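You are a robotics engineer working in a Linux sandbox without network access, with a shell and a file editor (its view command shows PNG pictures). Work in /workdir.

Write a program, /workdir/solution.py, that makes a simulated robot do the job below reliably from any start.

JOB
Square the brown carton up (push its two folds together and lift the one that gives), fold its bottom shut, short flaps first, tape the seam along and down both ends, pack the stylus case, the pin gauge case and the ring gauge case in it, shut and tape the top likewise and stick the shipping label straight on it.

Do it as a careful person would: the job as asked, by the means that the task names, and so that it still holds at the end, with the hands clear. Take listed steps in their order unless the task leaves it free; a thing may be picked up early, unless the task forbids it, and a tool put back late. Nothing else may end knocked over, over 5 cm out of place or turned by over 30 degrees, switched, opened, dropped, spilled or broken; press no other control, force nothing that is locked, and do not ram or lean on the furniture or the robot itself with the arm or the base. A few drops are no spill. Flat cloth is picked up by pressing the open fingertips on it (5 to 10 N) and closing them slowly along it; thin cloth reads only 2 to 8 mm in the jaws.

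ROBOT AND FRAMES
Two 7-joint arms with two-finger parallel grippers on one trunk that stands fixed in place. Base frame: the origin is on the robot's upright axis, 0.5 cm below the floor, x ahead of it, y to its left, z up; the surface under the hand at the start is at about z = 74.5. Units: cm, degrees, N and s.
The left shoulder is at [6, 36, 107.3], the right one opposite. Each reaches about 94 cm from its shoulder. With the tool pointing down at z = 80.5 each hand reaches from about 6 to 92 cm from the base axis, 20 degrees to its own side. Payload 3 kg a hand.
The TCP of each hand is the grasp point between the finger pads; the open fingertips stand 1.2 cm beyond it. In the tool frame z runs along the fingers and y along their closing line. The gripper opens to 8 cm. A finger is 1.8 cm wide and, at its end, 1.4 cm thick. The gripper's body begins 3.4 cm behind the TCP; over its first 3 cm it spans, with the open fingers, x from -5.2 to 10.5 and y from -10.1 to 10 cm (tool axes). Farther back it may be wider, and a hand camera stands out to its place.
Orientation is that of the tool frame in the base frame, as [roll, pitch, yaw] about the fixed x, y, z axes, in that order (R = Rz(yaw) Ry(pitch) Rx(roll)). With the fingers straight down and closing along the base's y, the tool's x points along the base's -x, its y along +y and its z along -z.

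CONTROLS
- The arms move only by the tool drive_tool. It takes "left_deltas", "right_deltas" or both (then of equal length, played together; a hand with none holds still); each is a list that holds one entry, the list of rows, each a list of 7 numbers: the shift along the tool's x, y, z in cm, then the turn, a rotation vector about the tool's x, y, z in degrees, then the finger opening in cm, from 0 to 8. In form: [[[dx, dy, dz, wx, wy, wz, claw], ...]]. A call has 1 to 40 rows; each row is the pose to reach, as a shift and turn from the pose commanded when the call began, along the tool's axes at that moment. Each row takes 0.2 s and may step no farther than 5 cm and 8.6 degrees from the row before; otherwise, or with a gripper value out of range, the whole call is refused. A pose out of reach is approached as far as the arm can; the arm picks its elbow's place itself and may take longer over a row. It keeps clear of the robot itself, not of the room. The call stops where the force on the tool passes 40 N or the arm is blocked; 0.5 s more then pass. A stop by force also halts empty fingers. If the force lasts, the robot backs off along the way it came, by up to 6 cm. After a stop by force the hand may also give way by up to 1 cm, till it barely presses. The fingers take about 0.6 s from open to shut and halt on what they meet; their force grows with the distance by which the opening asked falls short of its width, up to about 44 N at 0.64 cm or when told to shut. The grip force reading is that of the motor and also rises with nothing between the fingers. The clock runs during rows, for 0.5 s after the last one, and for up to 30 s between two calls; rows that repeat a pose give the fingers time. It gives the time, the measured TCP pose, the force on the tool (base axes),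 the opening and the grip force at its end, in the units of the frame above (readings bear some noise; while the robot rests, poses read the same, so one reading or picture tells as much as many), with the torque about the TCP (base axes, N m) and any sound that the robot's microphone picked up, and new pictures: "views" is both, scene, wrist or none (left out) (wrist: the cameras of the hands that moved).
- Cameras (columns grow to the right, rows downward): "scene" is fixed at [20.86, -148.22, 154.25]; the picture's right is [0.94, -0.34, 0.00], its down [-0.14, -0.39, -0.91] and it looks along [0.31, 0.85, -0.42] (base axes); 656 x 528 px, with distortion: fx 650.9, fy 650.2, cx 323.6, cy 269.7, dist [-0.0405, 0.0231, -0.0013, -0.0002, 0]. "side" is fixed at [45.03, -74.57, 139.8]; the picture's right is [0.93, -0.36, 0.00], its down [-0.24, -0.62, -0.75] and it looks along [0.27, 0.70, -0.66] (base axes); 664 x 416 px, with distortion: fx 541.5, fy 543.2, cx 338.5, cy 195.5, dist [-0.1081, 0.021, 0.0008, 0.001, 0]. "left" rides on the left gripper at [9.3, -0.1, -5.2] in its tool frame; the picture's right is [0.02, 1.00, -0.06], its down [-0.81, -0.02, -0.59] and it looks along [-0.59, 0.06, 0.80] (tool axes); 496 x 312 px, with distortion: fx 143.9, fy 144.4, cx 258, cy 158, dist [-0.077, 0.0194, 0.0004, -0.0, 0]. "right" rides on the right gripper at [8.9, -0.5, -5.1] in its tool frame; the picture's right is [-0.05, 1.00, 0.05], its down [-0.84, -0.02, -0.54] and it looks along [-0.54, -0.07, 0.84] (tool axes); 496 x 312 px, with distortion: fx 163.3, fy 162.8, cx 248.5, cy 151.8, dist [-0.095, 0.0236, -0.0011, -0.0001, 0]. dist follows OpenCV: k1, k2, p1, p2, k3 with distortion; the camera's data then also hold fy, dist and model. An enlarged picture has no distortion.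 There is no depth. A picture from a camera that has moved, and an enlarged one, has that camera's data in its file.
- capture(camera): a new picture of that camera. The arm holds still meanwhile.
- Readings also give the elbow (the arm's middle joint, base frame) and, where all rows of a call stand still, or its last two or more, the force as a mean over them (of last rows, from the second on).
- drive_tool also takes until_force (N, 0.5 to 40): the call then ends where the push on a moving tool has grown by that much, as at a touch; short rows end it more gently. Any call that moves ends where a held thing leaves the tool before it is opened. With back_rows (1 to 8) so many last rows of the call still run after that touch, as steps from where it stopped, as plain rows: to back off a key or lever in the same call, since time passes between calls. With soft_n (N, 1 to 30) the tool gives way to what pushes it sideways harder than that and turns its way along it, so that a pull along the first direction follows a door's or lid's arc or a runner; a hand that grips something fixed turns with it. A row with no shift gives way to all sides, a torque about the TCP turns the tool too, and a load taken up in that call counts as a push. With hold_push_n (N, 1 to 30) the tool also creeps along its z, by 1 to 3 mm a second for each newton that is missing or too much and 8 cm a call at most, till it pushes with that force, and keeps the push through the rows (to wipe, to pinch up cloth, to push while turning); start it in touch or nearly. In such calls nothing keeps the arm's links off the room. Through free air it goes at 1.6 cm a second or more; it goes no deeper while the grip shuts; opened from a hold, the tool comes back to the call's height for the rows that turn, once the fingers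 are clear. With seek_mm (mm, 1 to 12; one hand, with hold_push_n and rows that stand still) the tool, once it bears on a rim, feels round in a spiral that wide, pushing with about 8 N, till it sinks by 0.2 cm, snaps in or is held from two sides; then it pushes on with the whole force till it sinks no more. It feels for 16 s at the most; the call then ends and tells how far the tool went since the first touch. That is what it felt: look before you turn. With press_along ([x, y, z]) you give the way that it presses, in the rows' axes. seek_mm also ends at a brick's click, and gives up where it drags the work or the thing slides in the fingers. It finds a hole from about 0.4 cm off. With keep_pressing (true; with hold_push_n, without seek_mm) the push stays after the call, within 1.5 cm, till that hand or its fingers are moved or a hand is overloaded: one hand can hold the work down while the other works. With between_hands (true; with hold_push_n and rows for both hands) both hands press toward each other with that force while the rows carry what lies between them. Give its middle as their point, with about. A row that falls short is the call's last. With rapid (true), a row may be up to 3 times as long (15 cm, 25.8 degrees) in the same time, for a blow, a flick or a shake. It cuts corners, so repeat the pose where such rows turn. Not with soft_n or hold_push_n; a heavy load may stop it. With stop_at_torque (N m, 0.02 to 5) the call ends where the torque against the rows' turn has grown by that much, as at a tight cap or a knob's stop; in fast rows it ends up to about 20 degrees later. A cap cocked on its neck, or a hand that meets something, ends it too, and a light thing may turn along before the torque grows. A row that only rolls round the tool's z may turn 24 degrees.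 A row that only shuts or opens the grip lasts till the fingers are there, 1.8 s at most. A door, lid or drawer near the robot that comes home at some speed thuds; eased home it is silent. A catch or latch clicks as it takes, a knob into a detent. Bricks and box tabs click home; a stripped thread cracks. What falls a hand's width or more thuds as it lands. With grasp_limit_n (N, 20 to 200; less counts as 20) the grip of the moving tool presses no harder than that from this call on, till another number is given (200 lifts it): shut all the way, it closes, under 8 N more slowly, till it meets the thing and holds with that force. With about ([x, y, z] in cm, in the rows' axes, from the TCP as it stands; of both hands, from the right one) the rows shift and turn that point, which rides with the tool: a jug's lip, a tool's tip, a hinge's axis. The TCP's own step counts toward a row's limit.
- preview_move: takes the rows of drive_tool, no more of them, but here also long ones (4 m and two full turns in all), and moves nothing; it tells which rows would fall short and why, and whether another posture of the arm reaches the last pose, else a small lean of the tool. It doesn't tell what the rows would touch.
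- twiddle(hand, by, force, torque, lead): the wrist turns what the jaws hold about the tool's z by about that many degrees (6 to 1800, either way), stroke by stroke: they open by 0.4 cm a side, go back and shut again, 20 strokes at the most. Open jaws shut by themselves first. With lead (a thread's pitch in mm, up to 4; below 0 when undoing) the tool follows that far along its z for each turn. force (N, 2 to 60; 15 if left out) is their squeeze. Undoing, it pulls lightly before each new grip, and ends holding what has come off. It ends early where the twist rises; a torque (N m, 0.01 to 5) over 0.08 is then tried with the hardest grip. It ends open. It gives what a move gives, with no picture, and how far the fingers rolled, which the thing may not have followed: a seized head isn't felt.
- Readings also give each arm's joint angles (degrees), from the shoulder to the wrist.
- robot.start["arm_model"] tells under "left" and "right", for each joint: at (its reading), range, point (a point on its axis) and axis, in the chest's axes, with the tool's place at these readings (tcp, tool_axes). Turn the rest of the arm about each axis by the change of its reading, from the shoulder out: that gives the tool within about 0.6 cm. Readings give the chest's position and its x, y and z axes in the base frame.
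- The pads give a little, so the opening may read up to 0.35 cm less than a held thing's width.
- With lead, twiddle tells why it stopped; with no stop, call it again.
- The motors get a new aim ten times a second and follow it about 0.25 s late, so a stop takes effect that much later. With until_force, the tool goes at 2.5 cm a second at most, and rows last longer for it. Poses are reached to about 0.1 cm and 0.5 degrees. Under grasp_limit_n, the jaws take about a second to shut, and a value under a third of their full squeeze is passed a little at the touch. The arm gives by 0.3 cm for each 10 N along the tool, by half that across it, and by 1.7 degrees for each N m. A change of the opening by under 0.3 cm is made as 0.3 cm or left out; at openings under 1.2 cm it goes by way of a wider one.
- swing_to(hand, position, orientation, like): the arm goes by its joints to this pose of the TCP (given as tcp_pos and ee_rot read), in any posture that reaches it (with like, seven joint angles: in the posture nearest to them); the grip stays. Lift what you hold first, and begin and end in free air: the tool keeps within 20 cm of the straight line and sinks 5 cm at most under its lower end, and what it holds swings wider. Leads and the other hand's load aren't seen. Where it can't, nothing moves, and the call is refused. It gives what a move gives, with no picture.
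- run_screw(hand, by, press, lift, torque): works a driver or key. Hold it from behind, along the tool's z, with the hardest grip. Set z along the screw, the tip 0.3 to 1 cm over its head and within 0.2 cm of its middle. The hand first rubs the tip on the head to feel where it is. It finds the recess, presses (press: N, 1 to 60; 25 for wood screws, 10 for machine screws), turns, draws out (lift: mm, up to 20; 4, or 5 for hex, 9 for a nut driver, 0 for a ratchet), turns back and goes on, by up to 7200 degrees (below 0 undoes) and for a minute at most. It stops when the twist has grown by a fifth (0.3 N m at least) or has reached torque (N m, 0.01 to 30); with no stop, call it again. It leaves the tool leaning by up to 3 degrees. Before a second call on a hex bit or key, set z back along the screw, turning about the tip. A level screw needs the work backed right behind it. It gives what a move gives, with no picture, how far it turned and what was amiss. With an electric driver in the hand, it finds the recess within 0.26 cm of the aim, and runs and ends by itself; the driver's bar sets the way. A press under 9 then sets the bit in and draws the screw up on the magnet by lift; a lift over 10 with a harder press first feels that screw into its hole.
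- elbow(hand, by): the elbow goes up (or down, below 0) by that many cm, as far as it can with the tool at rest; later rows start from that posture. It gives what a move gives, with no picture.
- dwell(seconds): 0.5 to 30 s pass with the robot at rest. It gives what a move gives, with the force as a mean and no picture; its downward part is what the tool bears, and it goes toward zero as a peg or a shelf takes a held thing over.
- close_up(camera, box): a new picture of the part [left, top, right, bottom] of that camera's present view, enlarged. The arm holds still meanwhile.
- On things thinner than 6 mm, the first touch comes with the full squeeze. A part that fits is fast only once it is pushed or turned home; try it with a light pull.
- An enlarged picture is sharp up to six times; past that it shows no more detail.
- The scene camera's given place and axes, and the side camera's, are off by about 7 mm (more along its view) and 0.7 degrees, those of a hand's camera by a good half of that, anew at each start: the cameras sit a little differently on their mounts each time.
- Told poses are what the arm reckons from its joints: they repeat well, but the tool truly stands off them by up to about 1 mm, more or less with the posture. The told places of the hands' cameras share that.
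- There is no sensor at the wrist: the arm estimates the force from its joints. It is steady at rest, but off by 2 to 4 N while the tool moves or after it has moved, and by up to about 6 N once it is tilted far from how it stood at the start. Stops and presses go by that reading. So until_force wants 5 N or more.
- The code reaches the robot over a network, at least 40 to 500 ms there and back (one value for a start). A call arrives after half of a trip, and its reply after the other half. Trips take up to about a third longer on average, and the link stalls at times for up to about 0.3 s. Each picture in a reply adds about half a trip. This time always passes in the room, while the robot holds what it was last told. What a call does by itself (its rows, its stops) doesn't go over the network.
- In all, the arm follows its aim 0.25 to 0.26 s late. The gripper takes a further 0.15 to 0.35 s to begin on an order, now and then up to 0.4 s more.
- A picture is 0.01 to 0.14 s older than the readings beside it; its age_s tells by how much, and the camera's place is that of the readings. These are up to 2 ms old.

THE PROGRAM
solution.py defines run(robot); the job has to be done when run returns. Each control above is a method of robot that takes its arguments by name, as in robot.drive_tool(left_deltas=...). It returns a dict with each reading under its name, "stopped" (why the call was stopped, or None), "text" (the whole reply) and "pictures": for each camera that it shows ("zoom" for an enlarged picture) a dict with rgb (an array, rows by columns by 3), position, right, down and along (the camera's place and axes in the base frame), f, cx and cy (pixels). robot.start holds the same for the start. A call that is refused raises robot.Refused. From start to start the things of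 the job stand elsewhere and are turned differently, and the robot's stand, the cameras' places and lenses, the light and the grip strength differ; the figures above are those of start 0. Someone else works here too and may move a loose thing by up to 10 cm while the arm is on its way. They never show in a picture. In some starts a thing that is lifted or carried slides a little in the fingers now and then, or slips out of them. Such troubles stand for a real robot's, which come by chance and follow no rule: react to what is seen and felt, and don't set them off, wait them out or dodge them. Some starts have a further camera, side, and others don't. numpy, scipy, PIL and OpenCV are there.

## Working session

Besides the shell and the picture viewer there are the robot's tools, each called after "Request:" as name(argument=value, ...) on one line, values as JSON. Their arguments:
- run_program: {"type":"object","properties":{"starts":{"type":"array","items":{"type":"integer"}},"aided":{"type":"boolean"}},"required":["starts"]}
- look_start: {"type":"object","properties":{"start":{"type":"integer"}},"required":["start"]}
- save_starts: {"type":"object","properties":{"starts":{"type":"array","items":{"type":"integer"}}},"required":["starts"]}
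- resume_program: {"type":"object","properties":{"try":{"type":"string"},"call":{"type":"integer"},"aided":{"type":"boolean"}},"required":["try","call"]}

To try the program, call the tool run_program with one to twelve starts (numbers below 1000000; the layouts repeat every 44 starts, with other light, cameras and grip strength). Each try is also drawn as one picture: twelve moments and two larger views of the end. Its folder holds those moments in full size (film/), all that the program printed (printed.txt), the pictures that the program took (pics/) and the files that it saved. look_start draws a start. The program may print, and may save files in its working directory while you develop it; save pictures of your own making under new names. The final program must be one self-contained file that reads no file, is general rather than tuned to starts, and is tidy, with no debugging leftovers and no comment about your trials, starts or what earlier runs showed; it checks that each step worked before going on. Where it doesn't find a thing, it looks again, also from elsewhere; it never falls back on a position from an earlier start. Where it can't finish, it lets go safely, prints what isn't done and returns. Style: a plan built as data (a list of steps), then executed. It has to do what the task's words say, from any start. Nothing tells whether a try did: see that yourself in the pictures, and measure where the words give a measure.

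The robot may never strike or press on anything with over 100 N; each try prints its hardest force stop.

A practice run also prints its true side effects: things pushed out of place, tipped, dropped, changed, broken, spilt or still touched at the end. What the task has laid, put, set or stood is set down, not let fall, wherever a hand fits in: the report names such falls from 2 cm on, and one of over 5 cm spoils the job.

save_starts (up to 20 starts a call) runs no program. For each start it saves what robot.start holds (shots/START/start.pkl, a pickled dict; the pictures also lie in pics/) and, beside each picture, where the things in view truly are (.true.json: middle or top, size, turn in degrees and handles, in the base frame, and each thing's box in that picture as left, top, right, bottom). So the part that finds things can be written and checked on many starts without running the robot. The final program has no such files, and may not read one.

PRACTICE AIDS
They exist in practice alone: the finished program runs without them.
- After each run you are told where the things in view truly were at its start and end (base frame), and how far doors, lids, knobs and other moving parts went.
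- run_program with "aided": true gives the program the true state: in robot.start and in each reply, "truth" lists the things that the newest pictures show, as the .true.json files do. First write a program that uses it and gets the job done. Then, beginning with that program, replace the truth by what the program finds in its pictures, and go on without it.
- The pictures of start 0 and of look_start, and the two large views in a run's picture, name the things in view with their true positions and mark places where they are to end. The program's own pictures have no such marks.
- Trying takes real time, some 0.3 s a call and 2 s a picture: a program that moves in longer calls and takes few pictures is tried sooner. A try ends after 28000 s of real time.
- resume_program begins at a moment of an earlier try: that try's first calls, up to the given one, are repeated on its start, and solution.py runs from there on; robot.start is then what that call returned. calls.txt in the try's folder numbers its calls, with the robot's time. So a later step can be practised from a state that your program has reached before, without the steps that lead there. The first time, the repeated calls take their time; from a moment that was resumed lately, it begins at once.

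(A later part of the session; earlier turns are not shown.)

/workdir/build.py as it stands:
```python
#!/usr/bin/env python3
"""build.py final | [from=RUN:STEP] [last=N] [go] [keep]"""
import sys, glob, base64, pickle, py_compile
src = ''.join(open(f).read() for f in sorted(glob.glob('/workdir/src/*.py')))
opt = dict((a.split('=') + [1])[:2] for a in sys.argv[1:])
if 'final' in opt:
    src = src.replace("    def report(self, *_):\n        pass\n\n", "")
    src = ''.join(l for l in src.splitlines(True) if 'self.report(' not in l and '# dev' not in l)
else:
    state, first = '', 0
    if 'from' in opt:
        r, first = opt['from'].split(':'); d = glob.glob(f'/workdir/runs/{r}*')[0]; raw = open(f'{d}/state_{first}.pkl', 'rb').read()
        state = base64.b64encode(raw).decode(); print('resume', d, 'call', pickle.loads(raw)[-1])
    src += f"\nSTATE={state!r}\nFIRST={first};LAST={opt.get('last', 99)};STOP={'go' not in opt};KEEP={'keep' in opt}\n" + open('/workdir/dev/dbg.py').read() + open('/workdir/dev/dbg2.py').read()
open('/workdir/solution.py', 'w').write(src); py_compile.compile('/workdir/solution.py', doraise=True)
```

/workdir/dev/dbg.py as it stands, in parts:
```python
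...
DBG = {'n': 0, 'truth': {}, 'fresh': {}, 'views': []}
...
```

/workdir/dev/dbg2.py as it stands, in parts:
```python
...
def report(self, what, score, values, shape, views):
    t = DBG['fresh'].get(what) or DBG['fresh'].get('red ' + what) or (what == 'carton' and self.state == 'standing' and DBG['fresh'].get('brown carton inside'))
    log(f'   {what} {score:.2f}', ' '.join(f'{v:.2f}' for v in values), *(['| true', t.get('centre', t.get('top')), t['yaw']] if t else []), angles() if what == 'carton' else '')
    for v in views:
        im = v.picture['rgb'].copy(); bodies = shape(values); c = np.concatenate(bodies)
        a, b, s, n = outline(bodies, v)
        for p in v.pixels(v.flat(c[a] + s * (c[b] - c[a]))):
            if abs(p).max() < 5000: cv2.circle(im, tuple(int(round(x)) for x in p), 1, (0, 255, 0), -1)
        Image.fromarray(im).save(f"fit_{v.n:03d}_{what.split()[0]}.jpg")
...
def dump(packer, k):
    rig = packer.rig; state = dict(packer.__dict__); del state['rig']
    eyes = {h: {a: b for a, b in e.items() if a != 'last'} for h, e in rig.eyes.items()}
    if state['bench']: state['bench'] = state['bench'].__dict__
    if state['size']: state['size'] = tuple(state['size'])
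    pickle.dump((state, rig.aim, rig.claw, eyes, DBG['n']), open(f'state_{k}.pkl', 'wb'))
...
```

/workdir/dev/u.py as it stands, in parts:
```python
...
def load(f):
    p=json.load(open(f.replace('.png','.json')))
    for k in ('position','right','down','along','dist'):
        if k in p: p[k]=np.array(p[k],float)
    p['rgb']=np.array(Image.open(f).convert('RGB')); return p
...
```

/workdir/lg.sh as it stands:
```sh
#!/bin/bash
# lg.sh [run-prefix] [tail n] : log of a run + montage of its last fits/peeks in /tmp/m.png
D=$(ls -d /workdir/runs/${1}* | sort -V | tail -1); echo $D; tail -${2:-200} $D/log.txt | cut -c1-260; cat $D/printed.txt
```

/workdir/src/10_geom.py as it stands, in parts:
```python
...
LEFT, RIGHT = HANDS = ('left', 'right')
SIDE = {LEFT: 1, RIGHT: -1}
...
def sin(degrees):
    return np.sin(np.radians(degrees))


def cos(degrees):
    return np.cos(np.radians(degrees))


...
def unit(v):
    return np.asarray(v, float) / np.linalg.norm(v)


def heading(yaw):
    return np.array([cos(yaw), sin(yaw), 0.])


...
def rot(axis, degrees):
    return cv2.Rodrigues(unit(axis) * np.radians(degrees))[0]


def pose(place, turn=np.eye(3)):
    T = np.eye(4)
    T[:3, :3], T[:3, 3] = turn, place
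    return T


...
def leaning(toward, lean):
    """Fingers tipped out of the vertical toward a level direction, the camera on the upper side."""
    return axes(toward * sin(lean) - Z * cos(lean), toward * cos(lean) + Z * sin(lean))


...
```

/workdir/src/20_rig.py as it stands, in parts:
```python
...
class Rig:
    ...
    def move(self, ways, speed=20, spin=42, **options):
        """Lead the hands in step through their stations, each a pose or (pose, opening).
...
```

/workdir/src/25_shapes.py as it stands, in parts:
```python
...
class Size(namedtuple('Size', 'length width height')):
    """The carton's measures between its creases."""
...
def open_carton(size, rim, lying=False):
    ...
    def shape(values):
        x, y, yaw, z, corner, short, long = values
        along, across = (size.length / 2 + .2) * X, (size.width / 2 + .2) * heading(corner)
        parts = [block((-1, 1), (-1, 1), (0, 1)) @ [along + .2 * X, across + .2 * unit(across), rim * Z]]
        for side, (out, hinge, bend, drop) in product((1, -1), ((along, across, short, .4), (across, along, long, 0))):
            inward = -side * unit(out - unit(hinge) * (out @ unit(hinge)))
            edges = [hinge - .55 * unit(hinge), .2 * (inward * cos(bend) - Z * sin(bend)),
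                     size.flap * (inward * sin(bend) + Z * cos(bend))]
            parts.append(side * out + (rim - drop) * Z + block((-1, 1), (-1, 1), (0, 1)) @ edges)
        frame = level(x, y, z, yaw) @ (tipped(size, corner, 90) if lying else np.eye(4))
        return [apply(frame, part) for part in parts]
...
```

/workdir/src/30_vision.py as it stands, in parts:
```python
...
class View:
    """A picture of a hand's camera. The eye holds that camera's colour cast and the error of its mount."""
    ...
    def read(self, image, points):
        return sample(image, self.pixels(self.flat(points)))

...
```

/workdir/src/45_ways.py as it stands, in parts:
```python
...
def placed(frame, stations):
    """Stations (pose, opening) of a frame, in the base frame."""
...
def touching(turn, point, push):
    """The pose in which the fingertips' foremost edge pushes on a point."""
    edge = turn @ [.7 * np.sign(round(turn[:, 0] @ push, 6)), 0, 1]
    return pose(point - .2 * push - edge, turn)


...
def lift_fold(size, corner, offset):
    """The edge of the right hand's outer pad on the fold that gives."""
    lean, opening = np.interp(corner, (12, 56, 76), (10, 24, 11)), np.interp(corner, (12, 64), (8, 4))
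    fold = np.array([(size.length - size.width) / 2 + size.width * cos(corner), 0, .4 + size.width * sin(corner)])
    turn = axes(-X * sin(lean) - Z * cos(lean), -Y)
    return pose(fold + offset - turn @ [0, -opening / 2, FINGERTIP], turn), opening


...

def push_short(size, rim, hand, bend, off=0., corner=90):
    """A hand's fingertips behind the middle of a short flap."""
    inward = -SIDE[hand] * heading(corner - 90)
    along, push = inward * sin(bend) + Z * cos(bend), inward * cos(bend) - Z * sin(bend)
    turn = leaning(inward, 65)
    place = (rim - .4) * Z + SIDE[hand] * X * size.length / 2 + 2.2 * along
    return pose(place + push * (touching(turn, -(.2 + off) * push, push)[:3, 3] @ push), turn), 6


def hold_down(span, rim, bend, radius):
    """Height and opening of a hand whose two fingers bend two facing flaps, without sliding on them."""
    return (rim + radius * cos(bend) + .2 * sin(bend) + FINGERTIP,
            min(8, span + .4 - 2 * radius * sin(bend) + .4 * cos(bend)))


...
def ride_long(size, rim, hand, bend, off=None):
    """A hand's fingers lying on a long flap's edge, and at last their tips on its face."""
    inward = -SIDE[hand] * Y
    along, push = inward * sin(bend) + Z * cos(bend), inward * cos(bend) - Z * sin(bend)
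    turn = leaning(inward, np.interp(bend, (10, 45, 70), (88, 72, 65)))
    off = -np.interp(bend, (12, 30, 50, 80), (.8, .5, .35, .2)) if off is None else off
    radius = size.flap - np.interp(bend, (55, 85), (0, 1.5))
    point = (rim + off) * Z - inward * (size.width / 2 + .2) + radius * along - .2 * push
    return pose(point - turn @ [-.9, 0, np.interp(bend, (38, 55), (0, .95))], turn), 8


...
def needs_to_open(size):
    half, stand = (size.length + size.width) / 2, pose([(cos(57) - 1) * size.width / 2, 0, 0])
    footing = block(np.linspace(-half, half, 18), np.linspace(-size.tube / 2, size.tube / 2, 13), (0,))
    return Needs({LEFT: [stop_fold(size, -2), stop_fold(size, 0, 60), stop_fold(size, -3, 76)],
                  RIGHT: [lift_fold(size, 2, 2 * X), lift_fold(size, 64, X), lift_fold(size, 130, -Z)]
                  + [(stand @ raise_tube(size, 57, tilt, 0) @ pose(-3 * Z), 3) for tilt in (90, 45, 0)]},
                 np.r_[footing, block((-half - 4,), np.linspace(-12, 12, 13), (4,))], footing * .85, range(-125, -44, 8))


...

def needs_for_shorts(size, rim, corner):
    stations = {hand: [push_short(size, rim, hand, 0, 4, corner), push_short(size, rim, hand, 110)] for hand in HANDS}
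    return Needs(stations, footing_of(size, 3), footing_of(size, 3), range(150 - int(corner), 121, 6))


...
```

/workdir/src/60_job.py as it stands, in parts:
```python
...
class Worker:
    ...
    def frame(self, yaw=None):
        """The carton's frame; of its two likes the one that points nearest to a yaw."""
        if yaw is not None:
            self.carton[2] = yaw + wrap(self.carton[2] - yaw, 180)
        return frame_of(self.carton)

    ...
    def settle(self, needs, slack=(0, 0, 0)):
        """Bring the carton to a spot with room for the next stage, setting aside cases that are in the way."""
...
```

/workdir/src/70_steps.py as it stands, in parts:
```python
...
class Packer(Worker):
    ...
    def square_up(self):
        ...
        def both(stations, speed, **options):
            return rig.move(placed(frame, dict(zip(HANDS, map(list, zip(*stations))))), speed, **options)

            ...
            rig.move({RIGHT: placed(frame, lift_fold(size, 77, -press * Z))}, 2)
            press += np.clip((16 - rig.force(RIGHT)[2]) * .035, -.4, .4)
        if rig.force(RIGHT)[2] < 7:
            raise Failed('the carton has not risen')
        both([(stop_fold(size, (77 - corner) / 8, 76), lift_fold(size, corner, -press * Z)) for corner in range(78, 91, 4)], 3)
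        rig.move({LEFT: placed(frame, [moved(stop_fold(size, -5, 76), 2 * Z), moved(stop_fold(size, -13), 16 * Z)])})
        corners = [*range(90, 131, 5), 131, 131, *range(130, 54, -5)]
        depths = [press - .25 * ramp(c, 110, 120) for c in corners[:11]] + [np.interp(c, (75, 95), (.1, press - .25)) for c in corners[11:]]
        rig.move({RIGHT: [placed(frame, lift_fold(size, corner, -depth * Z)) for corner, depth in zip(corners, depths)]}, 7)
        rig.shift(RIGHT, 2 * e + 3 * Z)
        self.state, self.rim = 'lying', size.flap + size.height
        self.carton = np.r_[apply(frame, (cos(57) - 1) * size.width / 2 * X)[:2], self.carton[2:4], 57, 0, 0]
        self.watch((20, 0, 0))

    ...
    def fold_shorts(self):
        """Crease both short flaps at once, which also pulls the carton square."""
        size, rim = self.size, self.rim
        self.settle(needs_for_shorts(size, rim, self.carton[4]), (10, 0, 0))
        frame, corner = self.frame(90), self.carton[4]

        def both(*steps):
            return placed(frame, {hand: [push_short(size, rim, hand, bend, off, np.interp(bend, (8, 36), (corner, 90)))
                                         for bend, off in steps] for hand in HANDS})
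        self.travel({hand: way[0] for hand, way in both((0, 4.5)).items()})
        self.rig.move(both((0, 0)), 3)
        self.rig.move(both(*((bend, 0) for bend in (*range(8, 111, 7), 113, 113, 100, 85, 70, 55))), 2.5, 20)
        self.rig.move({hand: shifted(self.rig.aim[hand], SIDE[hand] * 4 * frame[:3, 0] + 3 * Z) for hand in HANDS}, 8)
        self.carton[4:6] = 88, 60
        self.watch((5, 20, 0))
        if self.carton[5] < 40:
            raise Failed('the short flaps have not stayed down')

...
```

```bash
cd /workdir && cat dev/s2.py; cut -c1-200 runs/026_start2/log.txt | head -30
```

```text
def run(robot):
    g = Rig(robot)
    pic = g.snap('scene')
    def see(): g.zoom_at('scene', pic, [54, -16, 90], 15); g.angles()
    h = unit([.83, -.55, 0]); n = np.cross(Z, h); P = np.array([56.0, -31.7, 91.8])
    T = pose(P + 6.2 * Z, axes(-Z, -h))
    g.go('right', [shifted(T, 8*Z), T], v=2); g.grip('right', 0)
    O0 = np.array([58.55, -22, 91.8]); O = np.array([54, -16, 91.8])
    T = shifted(turned(T, O0, Z, 25), O - O0)
    g.go('right', T, v=1); g.grip('right', 3); g.go('right', shifted(T, 6*Z)); g.angles()
    L = 19.7
    def F(n, a, off=0, r=2.2, lean=65):
        R = axes(n * sd(lean) - Z * cd(lean), Z); m = n * cd(a) - Z * sd(a)
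        return pose(O - n * L / 2 + r * (n * sd(a) + Z * cd(a)) - m * (.2 + off + reach(R, m)), R)
    def FF(a, off=0, **kw): g.both(F(-Y, a, off), F(Y, a, off), claw=6, **kw)
    g.both(shifted(F(-Y, 0, 4), 10*Z), shifted(F(Y, 0, 4), 10*Z), claw=6)
    FF(0, 4); FF(0, 2.5); FF(0, 0, v=.4); see()
    for a in (15, 30, 45, 60, 75, 90, 100, 110, 120):
        FF(a, v=.3); g.angles()
        if a in (45, 90, 120): see()
    for a in (100, 90, 75, 60):
        FF(a, v=.3); g.angles()
    g.both(shifted(g.aim['left'], 5*Y+3*Z), shifted(g.aim['right'], -5*Y+3*Z), v=1); see()
#2 t=97.3 r:[ 55.97 -31.74  98.01] e=0.05,0.3 F=[-1.1  2.4  1.4] g=3.01 
#3 t=99.1 r:[ 55.97 -31.75  98.  ] e=0.06,0.3 F=[-1.2  3.   0.8] g=0.32 
#4 t=101.1 r:[ 55.74 -25.89  98.01] e=0.05,0.5 F=[-1.1  0.3  0.6] g=0.32 
#5 t=103.0 r:[ 55.74 -25.9   98.01] e=0.06,0.5 F=[-0.7  0.4  0. ] g=3.04 
#6 t=104.2 r:[ 55.78 -25.88 103.91] e=0.09,0.5 F=[-1.8  2.6 -1.9] g=3.04 
    bb=0.0 bt=1.1 bw=99.9 fb=0.0 ft=0.3 lb=-0.0 lw=80.1 rb=0.2 rt=-0.0 rw=80.1 [[48.1, -14.9, 87.2], -88.0, 90]
#7 t=108.5 l:[ 53.95  -0.46 104.03] e=0.16,0.4 F=[-0.5  1.6  0.4] g=6.0 r:[ 54.   -31.44 103.98] e=0.05,0.4 F=[1.9 2.7 0.9] g=6.03 
#8 t=110.0 l:[54.01 -0.48 93.93] e=0.15,0.4 F=[-1.5  0.4  0.2] g=6.0 r:[ 54.   -31.44  93.95] e=0.07,0.4 F=[1.8 1.4 0.2] g=6.03 
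#9 t=111.0 l:[53.99 -1.97 93.99] e=0.14,0.4 F=[-1.7  0.8  0.9] g=6.0 r:[ 54.03 -29.96  93.99] e=0.08,0.4 F=[2.7 2.6 0.1] g=6.03 
#10 t=113.1 l:[53.99 -4.37 94.  ] e=0.24,0.4 F=[-0.4  4.1  0.5] g=6.0 r:[ 54.01 -27.52  93.96] e=0.14,0.3 F=[1.1 1.5 1.1] g=6.03 
    bb=0.0 bw=93.2 fb=0.0 ft=0.3 lb=2.7 lt=-0.0 lw=86.8 rb=2.5 rt=-0.0 rw=86.8 [[47.8, -15.9, 87.2], -87.0, 90]
#12 t=114.9 l:[54.06 -4.89 94.37] e=0.40,0.4 F=[-0.4  8.8  1.2] g=6.0 r:[ 54.03 -27.09  94.35] e=0.38,0.4 F=[ 2.1 -2.9  0.9] g=6.03 
    bb=0.0 bw=93.3 fb=0.0 ft=0.3 lb=12.1 lt=-0.0 lw=86.7 rb=10.7 rt=-0.0 rw=86.7 [[47.8, -16.0, 87.2], -87.0, 90]
#13 t=116.2 l:[54.03 -5.59 94.57] e=0.43,0.3 F=[-0.3  8.3  3.5] g=6.0 r:[ 54.02 -26.42  94.59] e=0.45,0.4 F=[ 1.4 -4.8  1.7] g=6.03 
    bb=0.0 bw=93.3 fb=0.0 ft=0.3 lb=23.5 lt=-0.0 lw=86.7 rb=21.8 rt=-0.0 rw=86.7 [[47.8, -16.0, 87.2], -87.0, 90]
#14 t=117.6 l:[54.16 -5.78 94.53] e=0.86,0.7 F=[-2.5 17.1  3.5] g=6.0 r:[ 54.11 -26.23  94.51] e=0.86,0.7 F=[  2.3 -12.7  -1. ] g=6.03 
    bb=0.0 bw=93.4 fb=0.0 ft=-0.1 lb=26.7 lt=-0.0 lw=86.6 rb=26.2 rt=-0.0 rw=86.6 [[47.9, -16.0, 87.2], -87.0, 90]
    bb=0.0 bw=93.4 fb=0.0 ft=-0.1 lb=26.7 lt=-0.0 lw=86.6 rb=26.3 rt=-0.0 rw=86.6 [[47.9, -16.0, 87.2], -87.0, 90]
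#16 t=119.3 l:[54.18 -6.37 94.36] e=0.95,0.8 F=[-3.1 16.9  4.3] g=6.0 r:[ 54.11 -25.73  94.37] e=1.04,0.9 F=[  1.8 -16.1   1.2] g=6.03 
    bb=0.0 bw=93.5 fb=-0.1 ft=0.1 lb=51.0 lt=-0.0 lw=86.5 rb=45.0 rt=-0.0 rw=86.5 [[47.9, -15.9, 87.2], -87.0, 90]
#17 t=120.7 l:[54.16 -7.18 94.13] e=0.81,0.6 F=[-3.  13.8  7.9] g=6.0 r:[ 54.1  -24.84  94.13] e=0.82,0.7 F=[  0.8 -11.3   7.7] g=6.03 
    bb=-1.3 bw=93.4 fb=-1.7 ft=0.3 lb=68.8 lt=-0.0 lw=86.6 rb=66.2 rt=-0.0 rw=86.6 [[47.9, -15.9, 87.2], -87.0, 90]
#18 t=122.1 l:[53.98 -8.27 93.56] e=0.37,0.3 F=[-1.9  1.8  7.2] g=6.0 r:[ 54.   -23.7   93.52] e=0.33,0.4 F=[1.1 1.5 8.4] g=6.03 
    bb=-1.5 bw=92.7 fb=-1.5 ft=0.2 lb=85.7 lt=-0.0 lw=87.3 rb=85.7 rt=-0.0 rw=87.3 [[47.9, -15.7, 87.2], -87.0, 90]
    bb=-1.5 bw=92.7 fb=-1.5 ft=0.2 lb=85.8 lt=-0.0 lw=87.3 rb=85.7 rt=-0.0 rw=87.3 [[47.9, -15.7, 87.2], -87.0, 90]
#20 t=123.6 l:[53.94 -8.46 92.96] e=0.28,0.2 F=[-1.2  0.4  5.5] g=6.0 r:[ 54.01 -23.47  92.96] e=0.26,0.5 F=[2.3 3.  5. ] g=6.03 
    bb=-1.5 bw=92.7 fb=-1.5 ft=0.4 lb=95.7 lt=-0.0 lw=87.3 rb=96.8 rt=-0.0 rw=87.3 [[47.9, -15.7, 87.2], -87.0, 90]
#21 t=124.8 l:[53.87 -8.57 92.4 ] e=0.28,0.3 F=[-1.4 -0.3  5.2] g=6.0 r:[ 53.97 -23.4   92.33] e=0.18,0.5 F=[2.  3.9 5.2] g=6.03 
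    bb=-1.3 bw=92.8 fb=-1.5 ft=0.9 lb=104.3 lt=-0.0 lw=87.2 rb=107.7 rt=-0.0 rw=87.2 [[47.8, -15.7, 87.2], -87.0, 90]
#22 t=125.9 l:[53.91 -8.56 91.85] e=0.28,0.1 F=[-1.9 -0.4  6.9] g=6.0 r:[ 54.04 -23.35  92.04] e=0.47,0.3 F=[ 2.   6.3 12.8] g=6.03 
```

```bash
cd /workdir && python3 - <<'E'
p='src/45_ways.py'; s=open(p).read()
a=s.index("def push_short("); b=s.index("def hold_down(")
s=s[:a]+'''def push_short(size, rim, hand, bend, off=0.):
    """One fingertip behind a short flap, the other round the sharp corner so that the carton can't turn away."""
    inward, opening = -SIDE[hand] * X, min(size.width / 2 - .7 + min(off, 1.2), 8)
    along, push = inward * sin(bend) + Z * cos(bend), inward * cos(bend) - Z * sin(bend)
    turn = leaning(inward, 65)
    place = (rim - .4) * Z + SIDE[hand] * ([size.length / 2 + .2, 1.6, 0] + opening / 2 * heading(100)) + 2.2 * along
    return pose(place + push * (touching(turn, -(.2 + off) * push, push)[:3, 3] @ push), rot(Z, 10) @ turn), opening


'''+s[b:]
s=s.replace("push_short(size, rim, hand, 0, 4, corner)","push_short(size, rim, hand, 0, 4)")
s=s.replace("def needs_for_shorts(size, rim, corner):","def needs_for_shorts(size, rim):")
s=s.replace("range(150 - int(corner), 121, 6))","range(60, 109, 6))")
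s=s.replace("range(-125, -44, 8))","range(-122, -49, 6))")
open(p,'w').write(s)
p='src/70_steps.py'; s=open(p).read()
s=s.replace("self.settle(needs_for_shorts(size, rim, self.carton[4]), (10, 0, 0))\n        frame, corner = self.frame(90), self.carton[4]","self.settle(needs_for_shorts(size, rim), (10, 0, 0))\n        frame = self.frame(90)")
s=s.replace("{hand: [push_short(size, rim, hand, bend, off, np.interp(bend, (8, 36), (corner, 90)))\n                                         for bend, off in steps] for hand in HANDS})","{hand: [push_short(size, rim, hand, *step) for step in steps] for hand in HANDS})")
s=s.replace("        self.rig.move(both((0, 0)), 3)\n","        self.rig.move(both((0, 1.2), (0, 0)), 2.5)\n        for b in (8, 16, 30, 45, 70): self.rig.move(both((b, 0)), 2.5)  # tmp\n")
s=s.replace("for bend in (*range(8, 111, 7), 113, 113, 100, 85, 70, 55))), 2.5, 20)","for bend in (*range(78, 111, 7), 113, 113, 100, 85, 70, 55))), 2.5)")
s=s.replace("        rig.move({RIGHT: [placed(frame, lift_fold(size, corner, -depth * Z)) for corner, depth in zip(corners, depths)]}, 7)\n",
"        bending = [placed(frame, lift_fold(size, corner, -depth * Z)) for corner, depth in zip(corners, depths)]\n        rig.move({RIGHT: bending[:11]}, 7)\n        rig.move({RIGHT: bending[11:]}, 7)\n")
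open(p,'w').write(s)
p='src/25_shapes.py'; s=open(p).read()
s=s.replace("edges = [hinge - .55 * unit(hinge),","edges = [hinge - np.interp(bend, (3, 20), (-.1, .55)) * unit(hinge),")
open(p,'w').write(s)
E
./build.py from=057:4
```

```text
resume /workdir/runs/057_start2 call 62
```

Request:
resume_program(try="057_start2", call=62, aided=true)

```text
start 2: the program ran to its end; ended at 229 s after 40 calls; force stops 1, the hardest at 43 N; side effects: parcel back bottom is still touched; parcel front bottom is still touched; picture: runs/058_start2/film.png
truly, at the start (base frame, cm): brown carton middle [64.6, -13.0, 75.0], turned -87.0 degrees; stylus case middle [64.8, 15.0, 76.2], turned -15.0 degrees; brown carton inside top [60.2, -13.2, 82.4], turned -87.0 degrees; pin gauge case middle [62.2, 3.1, 76.4], turned -134.0 degrees; ring gauge case middle [76.2, 5.6, 76.5], turned -95.0 degrees; shipping label middle [86.7, 12.5, 82.4], turned -100.0 degrees; brown carton back bottom flap middle [56.6, -27.9, 75.9], turned to 0.0 degrees (shut 90.0, open 0.0); brown carton right bottom flap middle [57.2, -30.5, 75.3], turned to -0.0 degrees (shut 90.0, open 0.0); brown carton back wall middle [65.3, -27.4, 75.9], turned to 178.0 degrees (shut 90.0, open 0.0); brown carton right wall middle [65.5, -30.1, 75.3], turned to 2.0 degrees (shut 90.0, open 0.0); brown carton front bottom flap middle [55.9, -13.5, 75.0], turned to 0.0 degrees (shut 90.0, open 0.0); brown carton left bottom flap middle [56.1, -10.8, 75.7], turned to 0.0 degrees (shut 90.0, open 0.0); brown carton back top flap middle [74.0, -27.0, 75.9], turned to 0.0 degrees (shut 90.0, open 0.0); brown carton right top flap middle [73.8, -29.6, 75.3], turned to -0.0 degrees (shut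 90.0, open 0.0); brown carton left wall middle [64.5, -10.4, 75.7], turned to 2.0 degrees (shut 90.0, open 0.0); brown carton front top flap middle [73.3, -12.6, 75.0], turned to 0.0 degrees (shut 90.0, open 0.0)
truly, at the end (base frame, cm): brown carton middle [52.2, -15.3, 87.2], turned -159.0 degrees; stylus case middle [64.8, 15.0, 76.2], turned -15.0 degrees; brown carton inside top [54.9, -22.2, 91.6], turned -159.0 degrees; pin gauge case middle [62.2, 3.1, 76.4], turned -134.0 degrees; ring gauge case middle [76.2, 5.6, 76.5], turned -95.0 degrees; shipping label middle [86.7, 12.5, 82.4], turned -100.0 degrees; brown carton back bottom flap middle [56.3, -26.4, 94.4], turned to 54.6 degrees (shut 90.0, open 0.0); brown carton front bottom flap middle [53.2, -17.9, 94.6], turned to 49.4 degrees (shut 90.0, open 0.0); brown carton right bottom flap middle [48.9, -24.5, 92.0], turned to 87.5 degrees (shut 90.0, open 0.0); brown carton left bottom flap middle [60.8, -20.0, 92.0], turned to 87.1 degrees (shut 90.0, open 0.0); brown carton back wall middle [57.4, -29.2, 87.2], turned to 90.5 degrees (shut 90.0, open 0.0); brown carton right wall middle [45.4, -25.8, 87.2], turned to 89.5 degrees (shut 90.0, open 0.0); brown carton left wall middle [64.2, -18.7, 87.2], turned to 89.5 degrees (shut 90.0, open 0.0); brown carton back top flap middle [57.3, -29.0, 78.5], turned to 3.2 degrees (shut 90.0, open 0.0); brown carton front top flap middle [52.2, -15.2, 78.5], turned to -0.8 degrees (shut 90.0, open 0.0); brown carton right top flap middle [45.4, -25.8, 78.9], turned to 0.0 degrees (shut 90.0, open 0.0)
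truly, parts that move: brown carton back bottom flap turns from 90 (shut) to 0 (open) degrees: 0 at the start, -1.2 to 54.6 on the way, 54.6 at the end; brown carton right bottom flap turns from 90 (shut) to 0 (open) degrees: -0 at the start, -3.8 to 95.1 on the way, 87.5 at the end; brown carton back wall turns from 90 (shut) to 0 (open) degrees: 178 at the start, 87.8 to 178 on the way, 90.5 at the end; brown carton right wall turns from 90 (shut) to 0 (open) degrees: 2 at the start, 2 to 92.2 on the way, 89.5 at the end; brown carton front bottom flap turns from 90 (shut) to 0 (open) degrees: 0 at the start, -1 to 49.4 on the way, 49.4 at the end; brown carton left bottom flap turns from 90 (shut) to 0 (open) degrees: 0 at the start, 0 to 93.4 on the way, 87.1 at the end; brown carton back top flap turns from 90 (shut) to 0 (open) degrees: 0 at the start, 0 to 3.8 on the way, 3.2 at the end; brown carton right top flap turns from 90 (shut) to 0 (open) degrees: -0 at the start, -0 to -0 on the way, 0 at the end
```

```bash
cd /workdir; ./lg.sh 058 200 | cut -c1-230
```

```text
/workdir/runs/058_start2
== 4 fold the short bottom flaps (call 62)
   spot 1.88 54.00 -22.00 -90.00 
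#63 t=135.4 r:[ 58.9 -19.9 102.3] e=0.15 F=[-0 1 0] g=4.0 l:[ 38 15 114.9] e=0.08 F=[-1 1 -1] g=0.0 lw=64 rw=64 
#64 t=136.9 r:[ 58.8 -20 98.3] e=0.07 F=[ 0 2 -0] g=4.0 lw=64 rw=64 
#65 t=138.7 r:[ 58.8 -20 98.3] e=0.06 F=[ 0 2 -0] g=0.3 lw=64 rw=64 
#66 t=144.7 r:[ 60.5 -22 98.4] e=0.10 F=[-1 1 -1] g=0.3 lw=65 rw=65 
#67 t=146.4 r:[ 60.5 -22 98.4] e=0.09 F=[-1 2 -0] g=4.0 lw=65 rw=65 
#68 t=147.6 r:[ 60.5 -21.9 103.3] e=0.11 F=[-0 1 -0] g=4.0 lw=65 rw=65 
#69 t=151.3 l:[ 38 6 114.9] e=0.04 F=[-1 0 -1] g=0.0 r:[ 38 -50 114.9] e=0.04 F=[ 0 1 -1] g=0.0 lw=65 rw=65 
   carton 0.64 53.71 -21.57 -93.87 74.86 58.78 0.00 0.00 | true [54.6, -19.2, 91.6] -90.0 lw=65 rw=65
   spot 0.34 53.71 -21.57 -93.87 
#72 t=158.3 l:[49.4 -5.8 94 ] e=0.03 F=[-1 2 1] g=7.7 q=[ 26 16 10 129 110 44 36] r:[ 58 -37.3 93.9] e=0.08 F=[ 2 2 -0] g=7.7 lw=65 rw=65 
#73 t=161.1 l:[ 49.8 -10.1 93.9] e=0.14 F=[-2 4 0] g=6.5 q=[ 29 20 12 123 112 40 37] r:[ 57.7 -33 93.9] e=0.10 F=[ 3 -0 0] g=6.5 lb=3 lw=68 rb=3 rw=68 
#74 t=162.1 l:[ 49.8 -10.3 94 ] e=0.36 F=[-3 8 -1] g=6.5 q=[ 29 20 12 123 112 39 37] r:[ 57.8 -32.8 94.1] e=0.27 F=[ 2 -4 -0] g=6.6 lb=5 lw=69 rb=6 rw=69 
#75 t=163.0 l:[ 49.8 -10.5 94.2] e=0.54 F=[-3 13 -1] g=6.6 q=[ 29 20 12 123 113 38 37] r:[ 57.8 -32.6 94.3] e=0.52 F=[ 3 -10 -1] g=6.7 lb=9 lw=71 rb=10 rw=71 
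#76 t=164.2 l:[ 49.8 -11.2 94.4] e=0.52 F=[-1 11 2] g=6.5 q=[ 30 20 13 122 113 38 37] r:[ 57.8 -31.9 94.5] e=0.45 F=[ 1 -8 2] g=6.6 lb=21 lw=80 rb=22 rw=80 
#77 t=165.3 l:[ 49.8 -11.5 94.5] e=0.89 F=[-2 16 2] g=6.5 q=[ 30 20 13 121 113 37 37] r:[ 57.9 -31.6 94.5] e=0.73 F=[ -0 -13 2] g=6.6 lb=25 lw=83 rb=26 rw=83 
#78 t=166.7 l:[ 49.9 -12.4 94.2] e=1.03 F=[-2 19 6] g=6.5 q=[ 31 21 13 120 114 36 37] r:[ 58 -30.7 94.3] e=0.93 F=[ 0 -14 6] g=6.6 lb=53 lw=92 rb=52 rw=92 
#79 t=170.4 l:[ 49.5 -12.7 94.4] e=0.08 F=[-3 2 2] g=6.4 q=[ 30 21 14 120 112 37 38] r:[ 57.9 -30.3 94.4] e=0.12 F=[2 2 1] g=6.5 lb=57 lw=91 rb=59 rw=91 
#80 t=172.0 l:[49.7 -8.7 97.3] e=0.04 F=[-1 1 1] g=6.4 q=[ 27 14 13 126 108 40 42] r:[ 57.6 -34.4 97.3] e=0.07 F=[ 2 2 -0] g=6.5 lb=50 lw=87 rb=53 rw=87 
#81 t=177.2 l:[ 38 6.4 114.8] e=0.03 F=[-0 0 0] g=0.0 r:[ 38 -49.6 114.9] e=0.06 F=[0 2 1] g=0.0 lb=50 lw=87 rb=53 rw=87 
   carton 0.59 54.19 -21.17 86.08 74.86 89.08 54.77 0.00 | true [53.7, -21.2, 91.6] -93.0 lb=50 lw=87 rb=53 rw=87
== 5 fold the long bottom flaps (call 83)
   spot 2.78 54.00 -22.00 24.00 
#84 t=182.6 r:[ 61.5 -21.6 102.4] e=0.15 F=[-1 2 1] g=4.0 l:[ 37.9 16.8 114.9] e=0.10 F=[ 0 0 -0] g=0.0 lb=50 lw=87 rb=53 rw=87 
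#85 t=184.1 r:[ 61.5 -21.6 98.3] e=0.06 F=[-1 2 0] g=4.0 lb=50 lw=87 rb=53 rw=87 
#86 t=185.9 r:[ 61.5 -21.6 98.3] e=0.06 F=[-1 2 0] g=0.3 lb=50 lw=87 rb=53 rw=87 
#87 t=193.5 r:[ 57 -28.7 98.3] e=0.08 F=[0 1 1] g=0.3 lb=50 lw=87 rb=53 rw=87 
#88 t=195.2 r:[ 57 -28.7 98.3] e=0.09 F=[-1 1 0] g=4.0 lb=50 lw=87 rb=53 rw=87 
#89 t=196.4 r:[ 57 -28.7 103.4] e=0.10 F=[-1 1 -0] g=4.0 lb=50 lw=87 rb=53 rw=87 
#90 t=199.6 l:[ 37.9 6 114.9] e=0.08 F=[0 0 0] g=0.0 r:[ 38 -50 114.8] e=0.07 F=[ 0 2 -1] g=0.0 lb=50 lw=87 rb=53 rw=87 
   carton 0.59 54.07 -22.00 26.96 74.86 86.95 53.28 0.00 | true [54.0, -21.8, 91.6] -156.0 lb=50 lw=87 rb=53 rw=87
   spot 1.33 54.07 -22.00 26.96 
#93 t=206.2 l:[ 52.7 -19.3 98.5] e=0.03 F=[-0 0 -0] g=8.0 r:[ 57.4 -28.6 101.9] e=0.12 F=[2 4 1] g=8.0 lb=50 lw=87 rb=53 rw=87 
#94 t=209.2 l:[ 52.7 -19.4 92.8] e=0.34 F=[-1 0 6] g=6.1 lb=93 lw=87 rb=95 rw=87 
#95 t=213.0 r:[ 55.4 -24.2 98.9] e=0.46 F=[ 8 8 12] g=7.9 bb=40 lb=93 lw=87 rb=95 rw=87 
#96 t=214.9 l:[ 52.7 -19.3 103.6] e=0.03 F=[ 1 -1 0] g=6.1 bb=41 bt=3 lb=83 lw=87 rb=88 rw=87 
#97 t=220.1 l:[ 50.9 -15.7 107 ] e=0.05 F=[-2 3 1] g=8.0 q=[ 8 16 38 118 126 40 16] bb=42 bt=4 lb=83 lw=87 rb=88 rw=87 
#98 t=222.0 l:[ 50.7 -15.2 101.9] e=0.04 F=[-3 2 0] g=8.0 q=[ 10 20 37 123 155 46 4] bb=42 bt=4 lb=83 lw=87 rb=88 rw=87 
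#99 t=225.8 l:[ 52.5 -19.9 99 ] e=0.72 F=[-8 -1 10] g=7.9 q=[ 18 30 34 106 157 26 1] bb=41 bt=3 fb=36 lb=86 lw=90 rb=86 rw=90 
#100 t=228.2 l:[ 53.1 -21.1 97.9] e=4.88 F=[-2 3 5] g=8.0 q=[ 21 35 34 97 152 12 3] r:[ 55.1 -23.2 97.3] e=4.21 F=[1 3 7] g=8.0 bb=55 bt=3 fb=49 lb=87 lw=90 rb=88 rw=90 stopped in row 8 (right hand): the force on the tool passed i
!! Failed('stopped in row 8 (right hand): the force on the tool passed its limit at 43 N (the readings are from after the stop) (hand on the other arm); the commanded pose is now the measured one') ['fold_longs:1437', 'move:189', 
```

```bash
cd /workdir && python3 - <<'E'
p='src/45_ways.py'; s=open(p).read()
s=s.replace("+ opening / 2 * heading(100)) + 2.2 * along\n","+ opening / 2 * heading(100))\n    place += np.interp(bend, (0, 30), (2.3, 2.8)) * along\n")
s=s.replace("    radius = size.flap - np.interp(bend, (55, 85), (0, 1.5))\n    point = (rim + off) * Z - inward * (size.width / 2 + .2) + radius * along - .2 * push\n",
"    radius = min(size.flap, (size.flap - 1.7) / max(sin(bend), .1))\n    point = SIDE[hand] * np.array([-1.4, size.width / 2 + .2, 0]) + (rim + off) * Z + radius * along - .2 * push\n")
open(p,'w').write(s)
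p='src/70_steps.py'; s=open(p).read()
s=s.replace("        for b in (8, 16, 30, 45, 70): self.rig.move(both((b, 0)), 2.5)  # tmp\n","")
s=s.replace("(*range(78, 111, 7), 113, 113, 100, 85, 70, 55)","(*range(8, 111, 9), 116, 116, 100, 85, 70, 55)")
open(p,'w').write(s)
E
./mont.py 2 1.3 runs/058_start2/fit_07[01]*.jpg runs/058_start2/fit_09[12]*.jpg; cat dev/t1.py dev/t4.py; ./build.py from=057:4
```

```text
def run(robot):
    g = Rig(robot)
    pic = g.snap('scene')
    def see(x=56, r=16): g.zoom_at('scene', pic, [x, -16, 92], r); g.angles()
    O = np.array([55.5, -15.7, 92.2]); W = 14.8
    G0 = pose([73.7, -58.1, 77.75], rot(Z, 34.8))
    T = G0 @ pose([5, 0, -.3], axes(-Z, -X))
    def H(a, r=5.2):
        return pose(O - 7 * hd(2) + (r * cd(a) + .2 * sd(a) + 1.2) * Z, down(2)), min(8, 2 * (W / 2 - r * sd(a) + .2 * cd(a)))
    g.go('left', [shifted(g.aim['left'], 8*Z), shifted(H(40)[0], 8 * Z)], claw=8)
    g.go('right', [shifted(T, 8 * Z), T], claw=5); g.grip('right', 0); g.go('right', shifted(T, 15 * Z), v=2)
    GT = pose([5, 0, -.3], axes(-Z, -X) @ rot(Y, -17))
    def P(x, z, phi):
        R = rot(Z, 2) @ rot(Y, phi) @ np.column_stack([-Z, X, -Y])
        return pose(O + x * hd(2) + z * Z - R @ [23.4, -3.6, 0], R) @ GT
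    g.go('right', [shifted(T, [-15, 0, 32]), shifted(P(13, 10, 5), [-8, -25, 0]), P(13, 10, 5)]); log(g.q('right'))
    g.go('left', shifted(H(40)[0], Z))
    g.play({'left': [H(a) for a in range(40, 91, 5)]}); g.angles()
    g.go('left', shifted(H(90)[0], -.6 * Z), v=.3); see()
    for n, t in g.fresh.items():
        if 'carton' in n and 'top' not in n or 'gun' in n: log(n, t)
    g.go('right', P(13, -5, 5), v=2); see()
def run(robot):
    g = Rig(robot)
    pic = g.snap('scene')
    def see(x=57, r=12): g.zoom_at('scene', pic, [x, -16, 90], r); g.angles()
    O = np.array([55.5, -15.8, 92.4]); W = 14.8
    GT = pose([5, 0, -.3], axes(-Z, -X) @ rot(Y, 0))
    def P(x, z, phi):
        R = rot(Z, 2) @ rot(Y, phi) @ np.column_stack([-Z, X, -Y])
        return pose(O + x * hd(2) + z * Z - R @ [23.4, -3.6, 0], R) @ GT
    assert g.r['right_finger_gap'] > 1
    g.go('right', P(13, -5, 5), v=2)
    g.go('right', P(10.5, -5, 2), v=.5)
    g.go('right', [P(10.5, 0, 2), P(10.5, 1.3, -3), P(9, 1.25, -5), P(8, 1, -5), P(6.5, 1, -5)], v=.5)
    g.go('left', [shifted(g.aim['left'], [-1, .5, 1.3]), shifted(g.aim['left'], [-4, 16, 2.5])], v=2)
    S = pose(O + 5.8*Y + 1.25*Z, axes(-Y-Z, Z))
    g.go('left', [shifted(S, 6*Z+8*Y), shifted(S, .8*Z)], claw=7); g.go('left', shifted(S, -.1*Z), v=.3)
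    O = O + 7 * hd(2)
    g.both(shifted(S, -.1*Z + 7*hd(2)), P(6.5, 1, -5), v=.7); g.angles()
    O[:2] = g.fresh['brown carton inside']['top'][:2]; log(O)
    g.go('right', [P(0, .9, -35), P(-8, .6, -55)], v=.8)
    g.go('right', [P(-11, .6, -60), P(-12.3, .1, -62), P(-12.5, -1.6, -65)], v=.5); see(52, 7)
    g.go('right', [P(-11.8, -1.8, -65)], v=.5); see(52, 7)
    g.go('right', [P(-11.7, -5.5, -65)], v=.5); see(52, 7)
    for phi in (-52, -44, -36, -28):
        g.go('right', P(-11.7, -5.5, phi), w=2); see(52, 7)
    g.go('right', P(-15, -5, -28), v=1); see(52)
    g.go('right', P(-15, 10, -28), v=3); g.go('left', shifted(g.aim['left'], 15*Z)); see(60, 16)
resume /workdir/runs/057_start2 call 62
```

View /tmp/m.png

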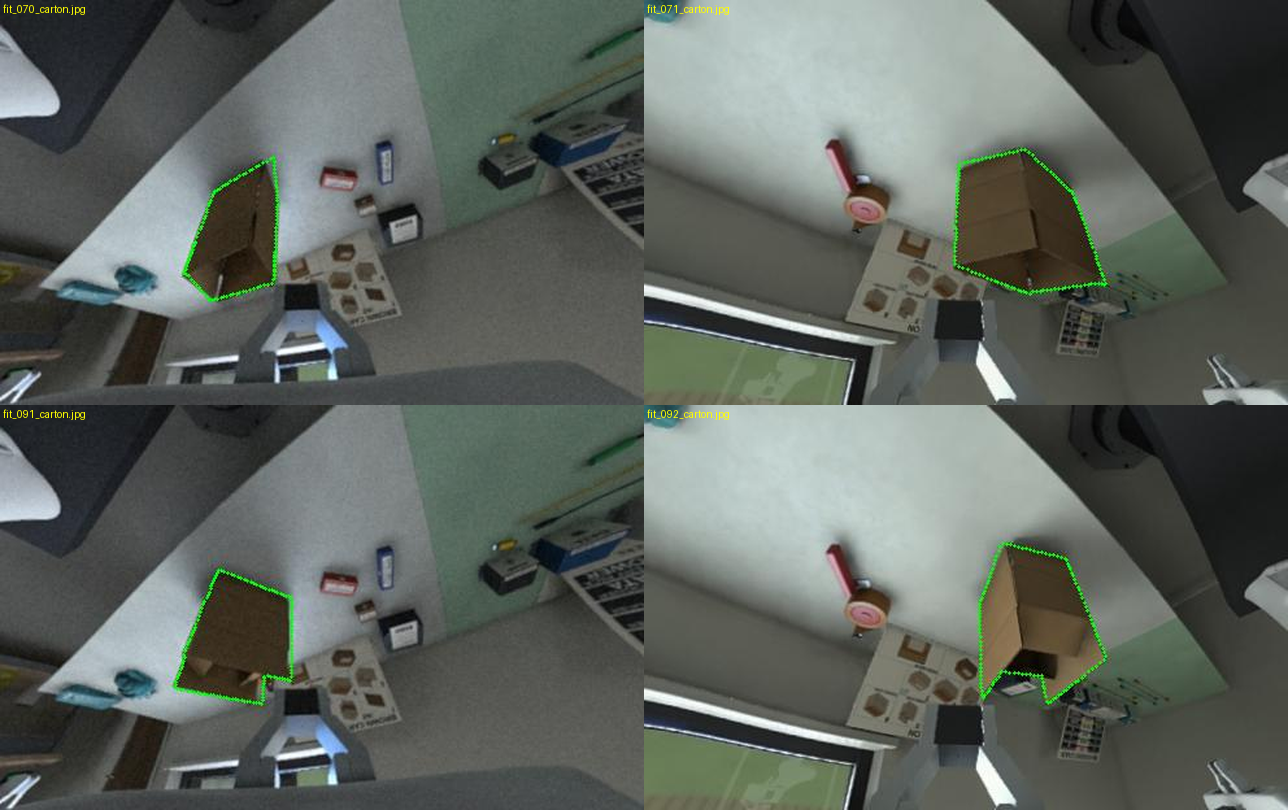

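```bash
cd /workdir && python3 - <<'E'
p='dev/dbg2.py'; s=open(p).read()
s=s.replace("    for v in views:\n        im =","    if views: pickle.dump((what, self.state, self.size and tuple(self.size), self.rim, self.carton, values, [(v.picture, v.tool, v.clear > .5, {k: x for k, x in v.eye.items() if k != 'last'}) for v in views], dict(DBG['truth'])), open(f'rep_{views[-1].n:03d}_{what.split()[0]}.pkl', 'wb'))\n    for v in views:\n        im =")
open(p,'w').write(s)
E
cat >> dev/off.py <<'E'
def rep(f):
    what,state,size,rim,prior,values,vs,truth=pickle.load(open(f,'rb')); views=[]
    for pic,tool,clear,eye in vs:
        v=View(pic,tool,0,eye); v.clear=np.float32(clear); views.append(v)
    return dict(what=what,state=state,size=size and Size(*size),rim=rim,prior=prior,values=values,views=views,truth=truth)
E
./build.py from=057:4
```

```text
resume /workdir/runs/057_start2 call 62
```

Request:
resume_program(try="057_start2", call=62, aided=true)

```text
start 2: the program ran to its end; ended at 179 s after 21 calls; force stops 0; side effects: none; picture: runs/059_start2/film.png
truly, at the start (base frame, cm): brown carton middle [64.6, -13.0, 75.0], turned -87.0 degrees; stylus case middle [64.8, 15.0, 76.2], turned -15.0 degrees; brown carton inside top [60.2, -13.2, 82.4], turned -87.0 degrees; pin gauge case middle [62.2, 3.1, 76.4], turned -134.0 degrees; ring gauge case middle [76.2, 5.6, 76.5], turned -95.0 degrees; shipping label middle [86.7, 12.5, 82.4], turned -100.0 degrees; brown carton back bottom flap middle [56.6, -27.9, 75.9], turned to 0.0 degrees (shut 90.0, open 0.0); brown carton right bottom flap middle [57.2, -30.5, 75.3], turned to -0.0 degrees (shut 90.0, open 0.0); brown carton back wall middle [65.3, -27.4, 75.9], turned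 to 178.0 degrees (shut 90.0, open 0.0); brown carton right wall middle [65.5, -30.1, 75.3], turned to 2.0 degrees (shut 90.0, open 0.0); brown carton front bottom flap middle [55.9, -13.5, 75.0], turned to 0.0 degrees (shut 90.0, open 0.0); brown carton left bottom flap middle [56.1, -10.8, 75.7], turned to 0.0 degrees (shut 90.0, open 0.0); brown carton back top flap middle [74.0, -27.0, 75.9], turned to 0.0 degrees (shut 90.0, open 0.0); brown carton right top flap middle [73.8, -29.6, 75.3], turned to -0.0 degrees (shut 90.0, open 0.0); brown carton left wall middle [64.5, -10.4, 75.7], turned to 2.0 degrees (shut 90.0, open 0.0); brown carton front top flap middle [73.3, -12.6, 75.0], turned to 0.0 degrees (shut 90.0, open 0.0)
truly, at the end (base frame, cm): brown carton middle [46.3, -20.7, 87.2], turned -93.0 degrees; stylus case middle [64.8, 15.0, 76.2], turned -15.0 degrees; brown carton inside top [53.7, -21.2, 91.6], turned -93.0 degrees; pin gauge case middle [62.2, 3.1, 76.4], turned -134.0 degrees; ring gauge case middle [76.2, 5.6, 76.5], turned -95.0 degrees; shipping label middle [86.7, 12.5, 82.4], turned -100.0 degrees; brown carton right bottom flap middle [53.4, -28.5, 93.9], turned to 56.2 degrees (shut 90.0, open 0.0); brown carton left bottom flap middle [53.9, -14.6, 93.8], turned to 57.4 degrees (shut 90.0, open 0.0); brown carton front bottom flap middle [46.3, -20.7, 95.9], turned to 0.6 degrees (shut 90.0, open 0.0); brown carton right wall middle [53.1, -31.5, 87.2], turned to 87.3 degrees (shut 90.0, open 0.0)
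truly, parts that move: brown carton back bottom flap turns from 90 (shut) to 0 (open) degrees: 0 at the start, -0.5 to 1.3 on the way, 0.9 at the end; brown carton right bottom flap turns from 90 (shut) to 0 (open) degrees: -0 at the start, -0.3 to 57.2 on the way, 56.2 at the end; brown carton back wall turns from 90 (shut) to 0 (open) degrees: 178 at the start, 91.4 to 178 on the way, 92.7 at the end; brown carton right wall turns from 90 (shut) to 0 (open) degrees: 2 at the start, 2 to 88.6 on the way, 87.3 at the end; brown carton front bottom flap turns from 90 (shut) to 0 (open) degrees: 0 at the start, 0 to 0.6 on the way, 0.6 at the end; brown carton left bottom flap turns from 90 (shut) to 0 (open) degrees: 0 at the start, 0 to 59.2 on the way, 57.4 at the end; brown carton back top flap turns from 90 (shut) to 0 (open) degrees: 0 at the start, 0 to 1.2 on the way, 1.2 at the end; brown carton right top flap turns from 90 (shut) to 0 (open) degrees: -0 at the start, -0 to -0 on the way, -0 at the end
```

```bash
cd /workdir; ./lg.sh 059 200 | tail -n +9| cut -c1-200
```

```text
#68 t=147.6 r:[ 60.5 -21.9 103.3] e=0.10 F=[-0 1 -0] g=4.0 lw=66 rw=66 
#69 t=151.3 l:[ 38 6 114.8] e=0.06 F=[-1 0 -0] g=0.0 r:[ 38 -50 114.9] e=0.04 F=[-0 2 -0] g=0.0 lw=66 rw=66 
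   carton 0.66 53.64 -21.57 -94.18 74.86 59.11 0.00 0.00 | true [54.5, -19.2, 91.6] -90.0 lw=66 rw=66
   spot 0.34 53.64 -21.57 -94.18 
#72 t=158.2 l:[49.4 -5.8 94.1] e=0.09 F=[-1 2 1] g=7.7 q=[ 26 15 10 129 110 44 36] r:[ 57.8 -37.2 94 ] e=0.14 F=[2 2 0] g=7.7 lw=66 rw=66 
#73 t=160.9 l:[ 49.7 -10.1 94 ] e=0.12 F=[-2 5 -0] g=6.5 q=[ 29 19 12 123 111 40 37] r:[ 57.7 -33 94 ] e=0.07 F=[ 3 -2 -0] g=6.5 lb=4 lw=67 rb=3 rw=67 
#74 t=168.3 l:[ 49.5 -13.2 94.7] e=0.06 F=[-2 3 0] g=6.4 q=[ 30 21 14 119 112 37 38] r:[ 57.8 -29.9 94.7] e=0.09 F=[ 3 3 -1] g=6.5 lb=59 lw=89 rb=57 rw=89 
#75 t=169.8 l:[49.7 -9.2 97.7] e=0.10 F=[-2 2 -0] g=6.4 q=[ 27 14 13 125 108 40 42] r:[ 57.5 -33.9 97.6] e=0.10 F=[2 3 0] g=6.5 lb=57 lw=87 rb=56 rw=87 
#76 t=175.0 l:[ 38 6.4 114.9] e=0.05 F=[-1 0 -0] g=0.0 r:[ 38 -49.5 114.9] e=0.07 F=[-1 0 0] g=0.0 lb=57 lw=87 rb=56 rw=87 
   carton 0.50 53.86 -21.80 87.59 74.86 81.90 58.93 0.00 | true [53.7, -21.2, 91.6] -93.0 lb=57 lw=87 rb=56 rw=87
#79 t=177.4 l:[ 34.9 10.4 121.9] e=0.13 F=[-1 -0 0] g=0.0 r:[ 34.9 -53.6 121.9] e=0.10 F=[-2 2 -0] g=0.0 lb=57 rb=56 rw=87 
   carton 0.48 53.74 -21.72 87.34 74.86 79.93 60.00 0.00 | true [53.7, -21.2, 91.6] -93.0 lb=57 rb=56 rw=87
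!! Failed('the carton does not stand as it should') ['fold_shorts:1418', 'watch:1044']
```

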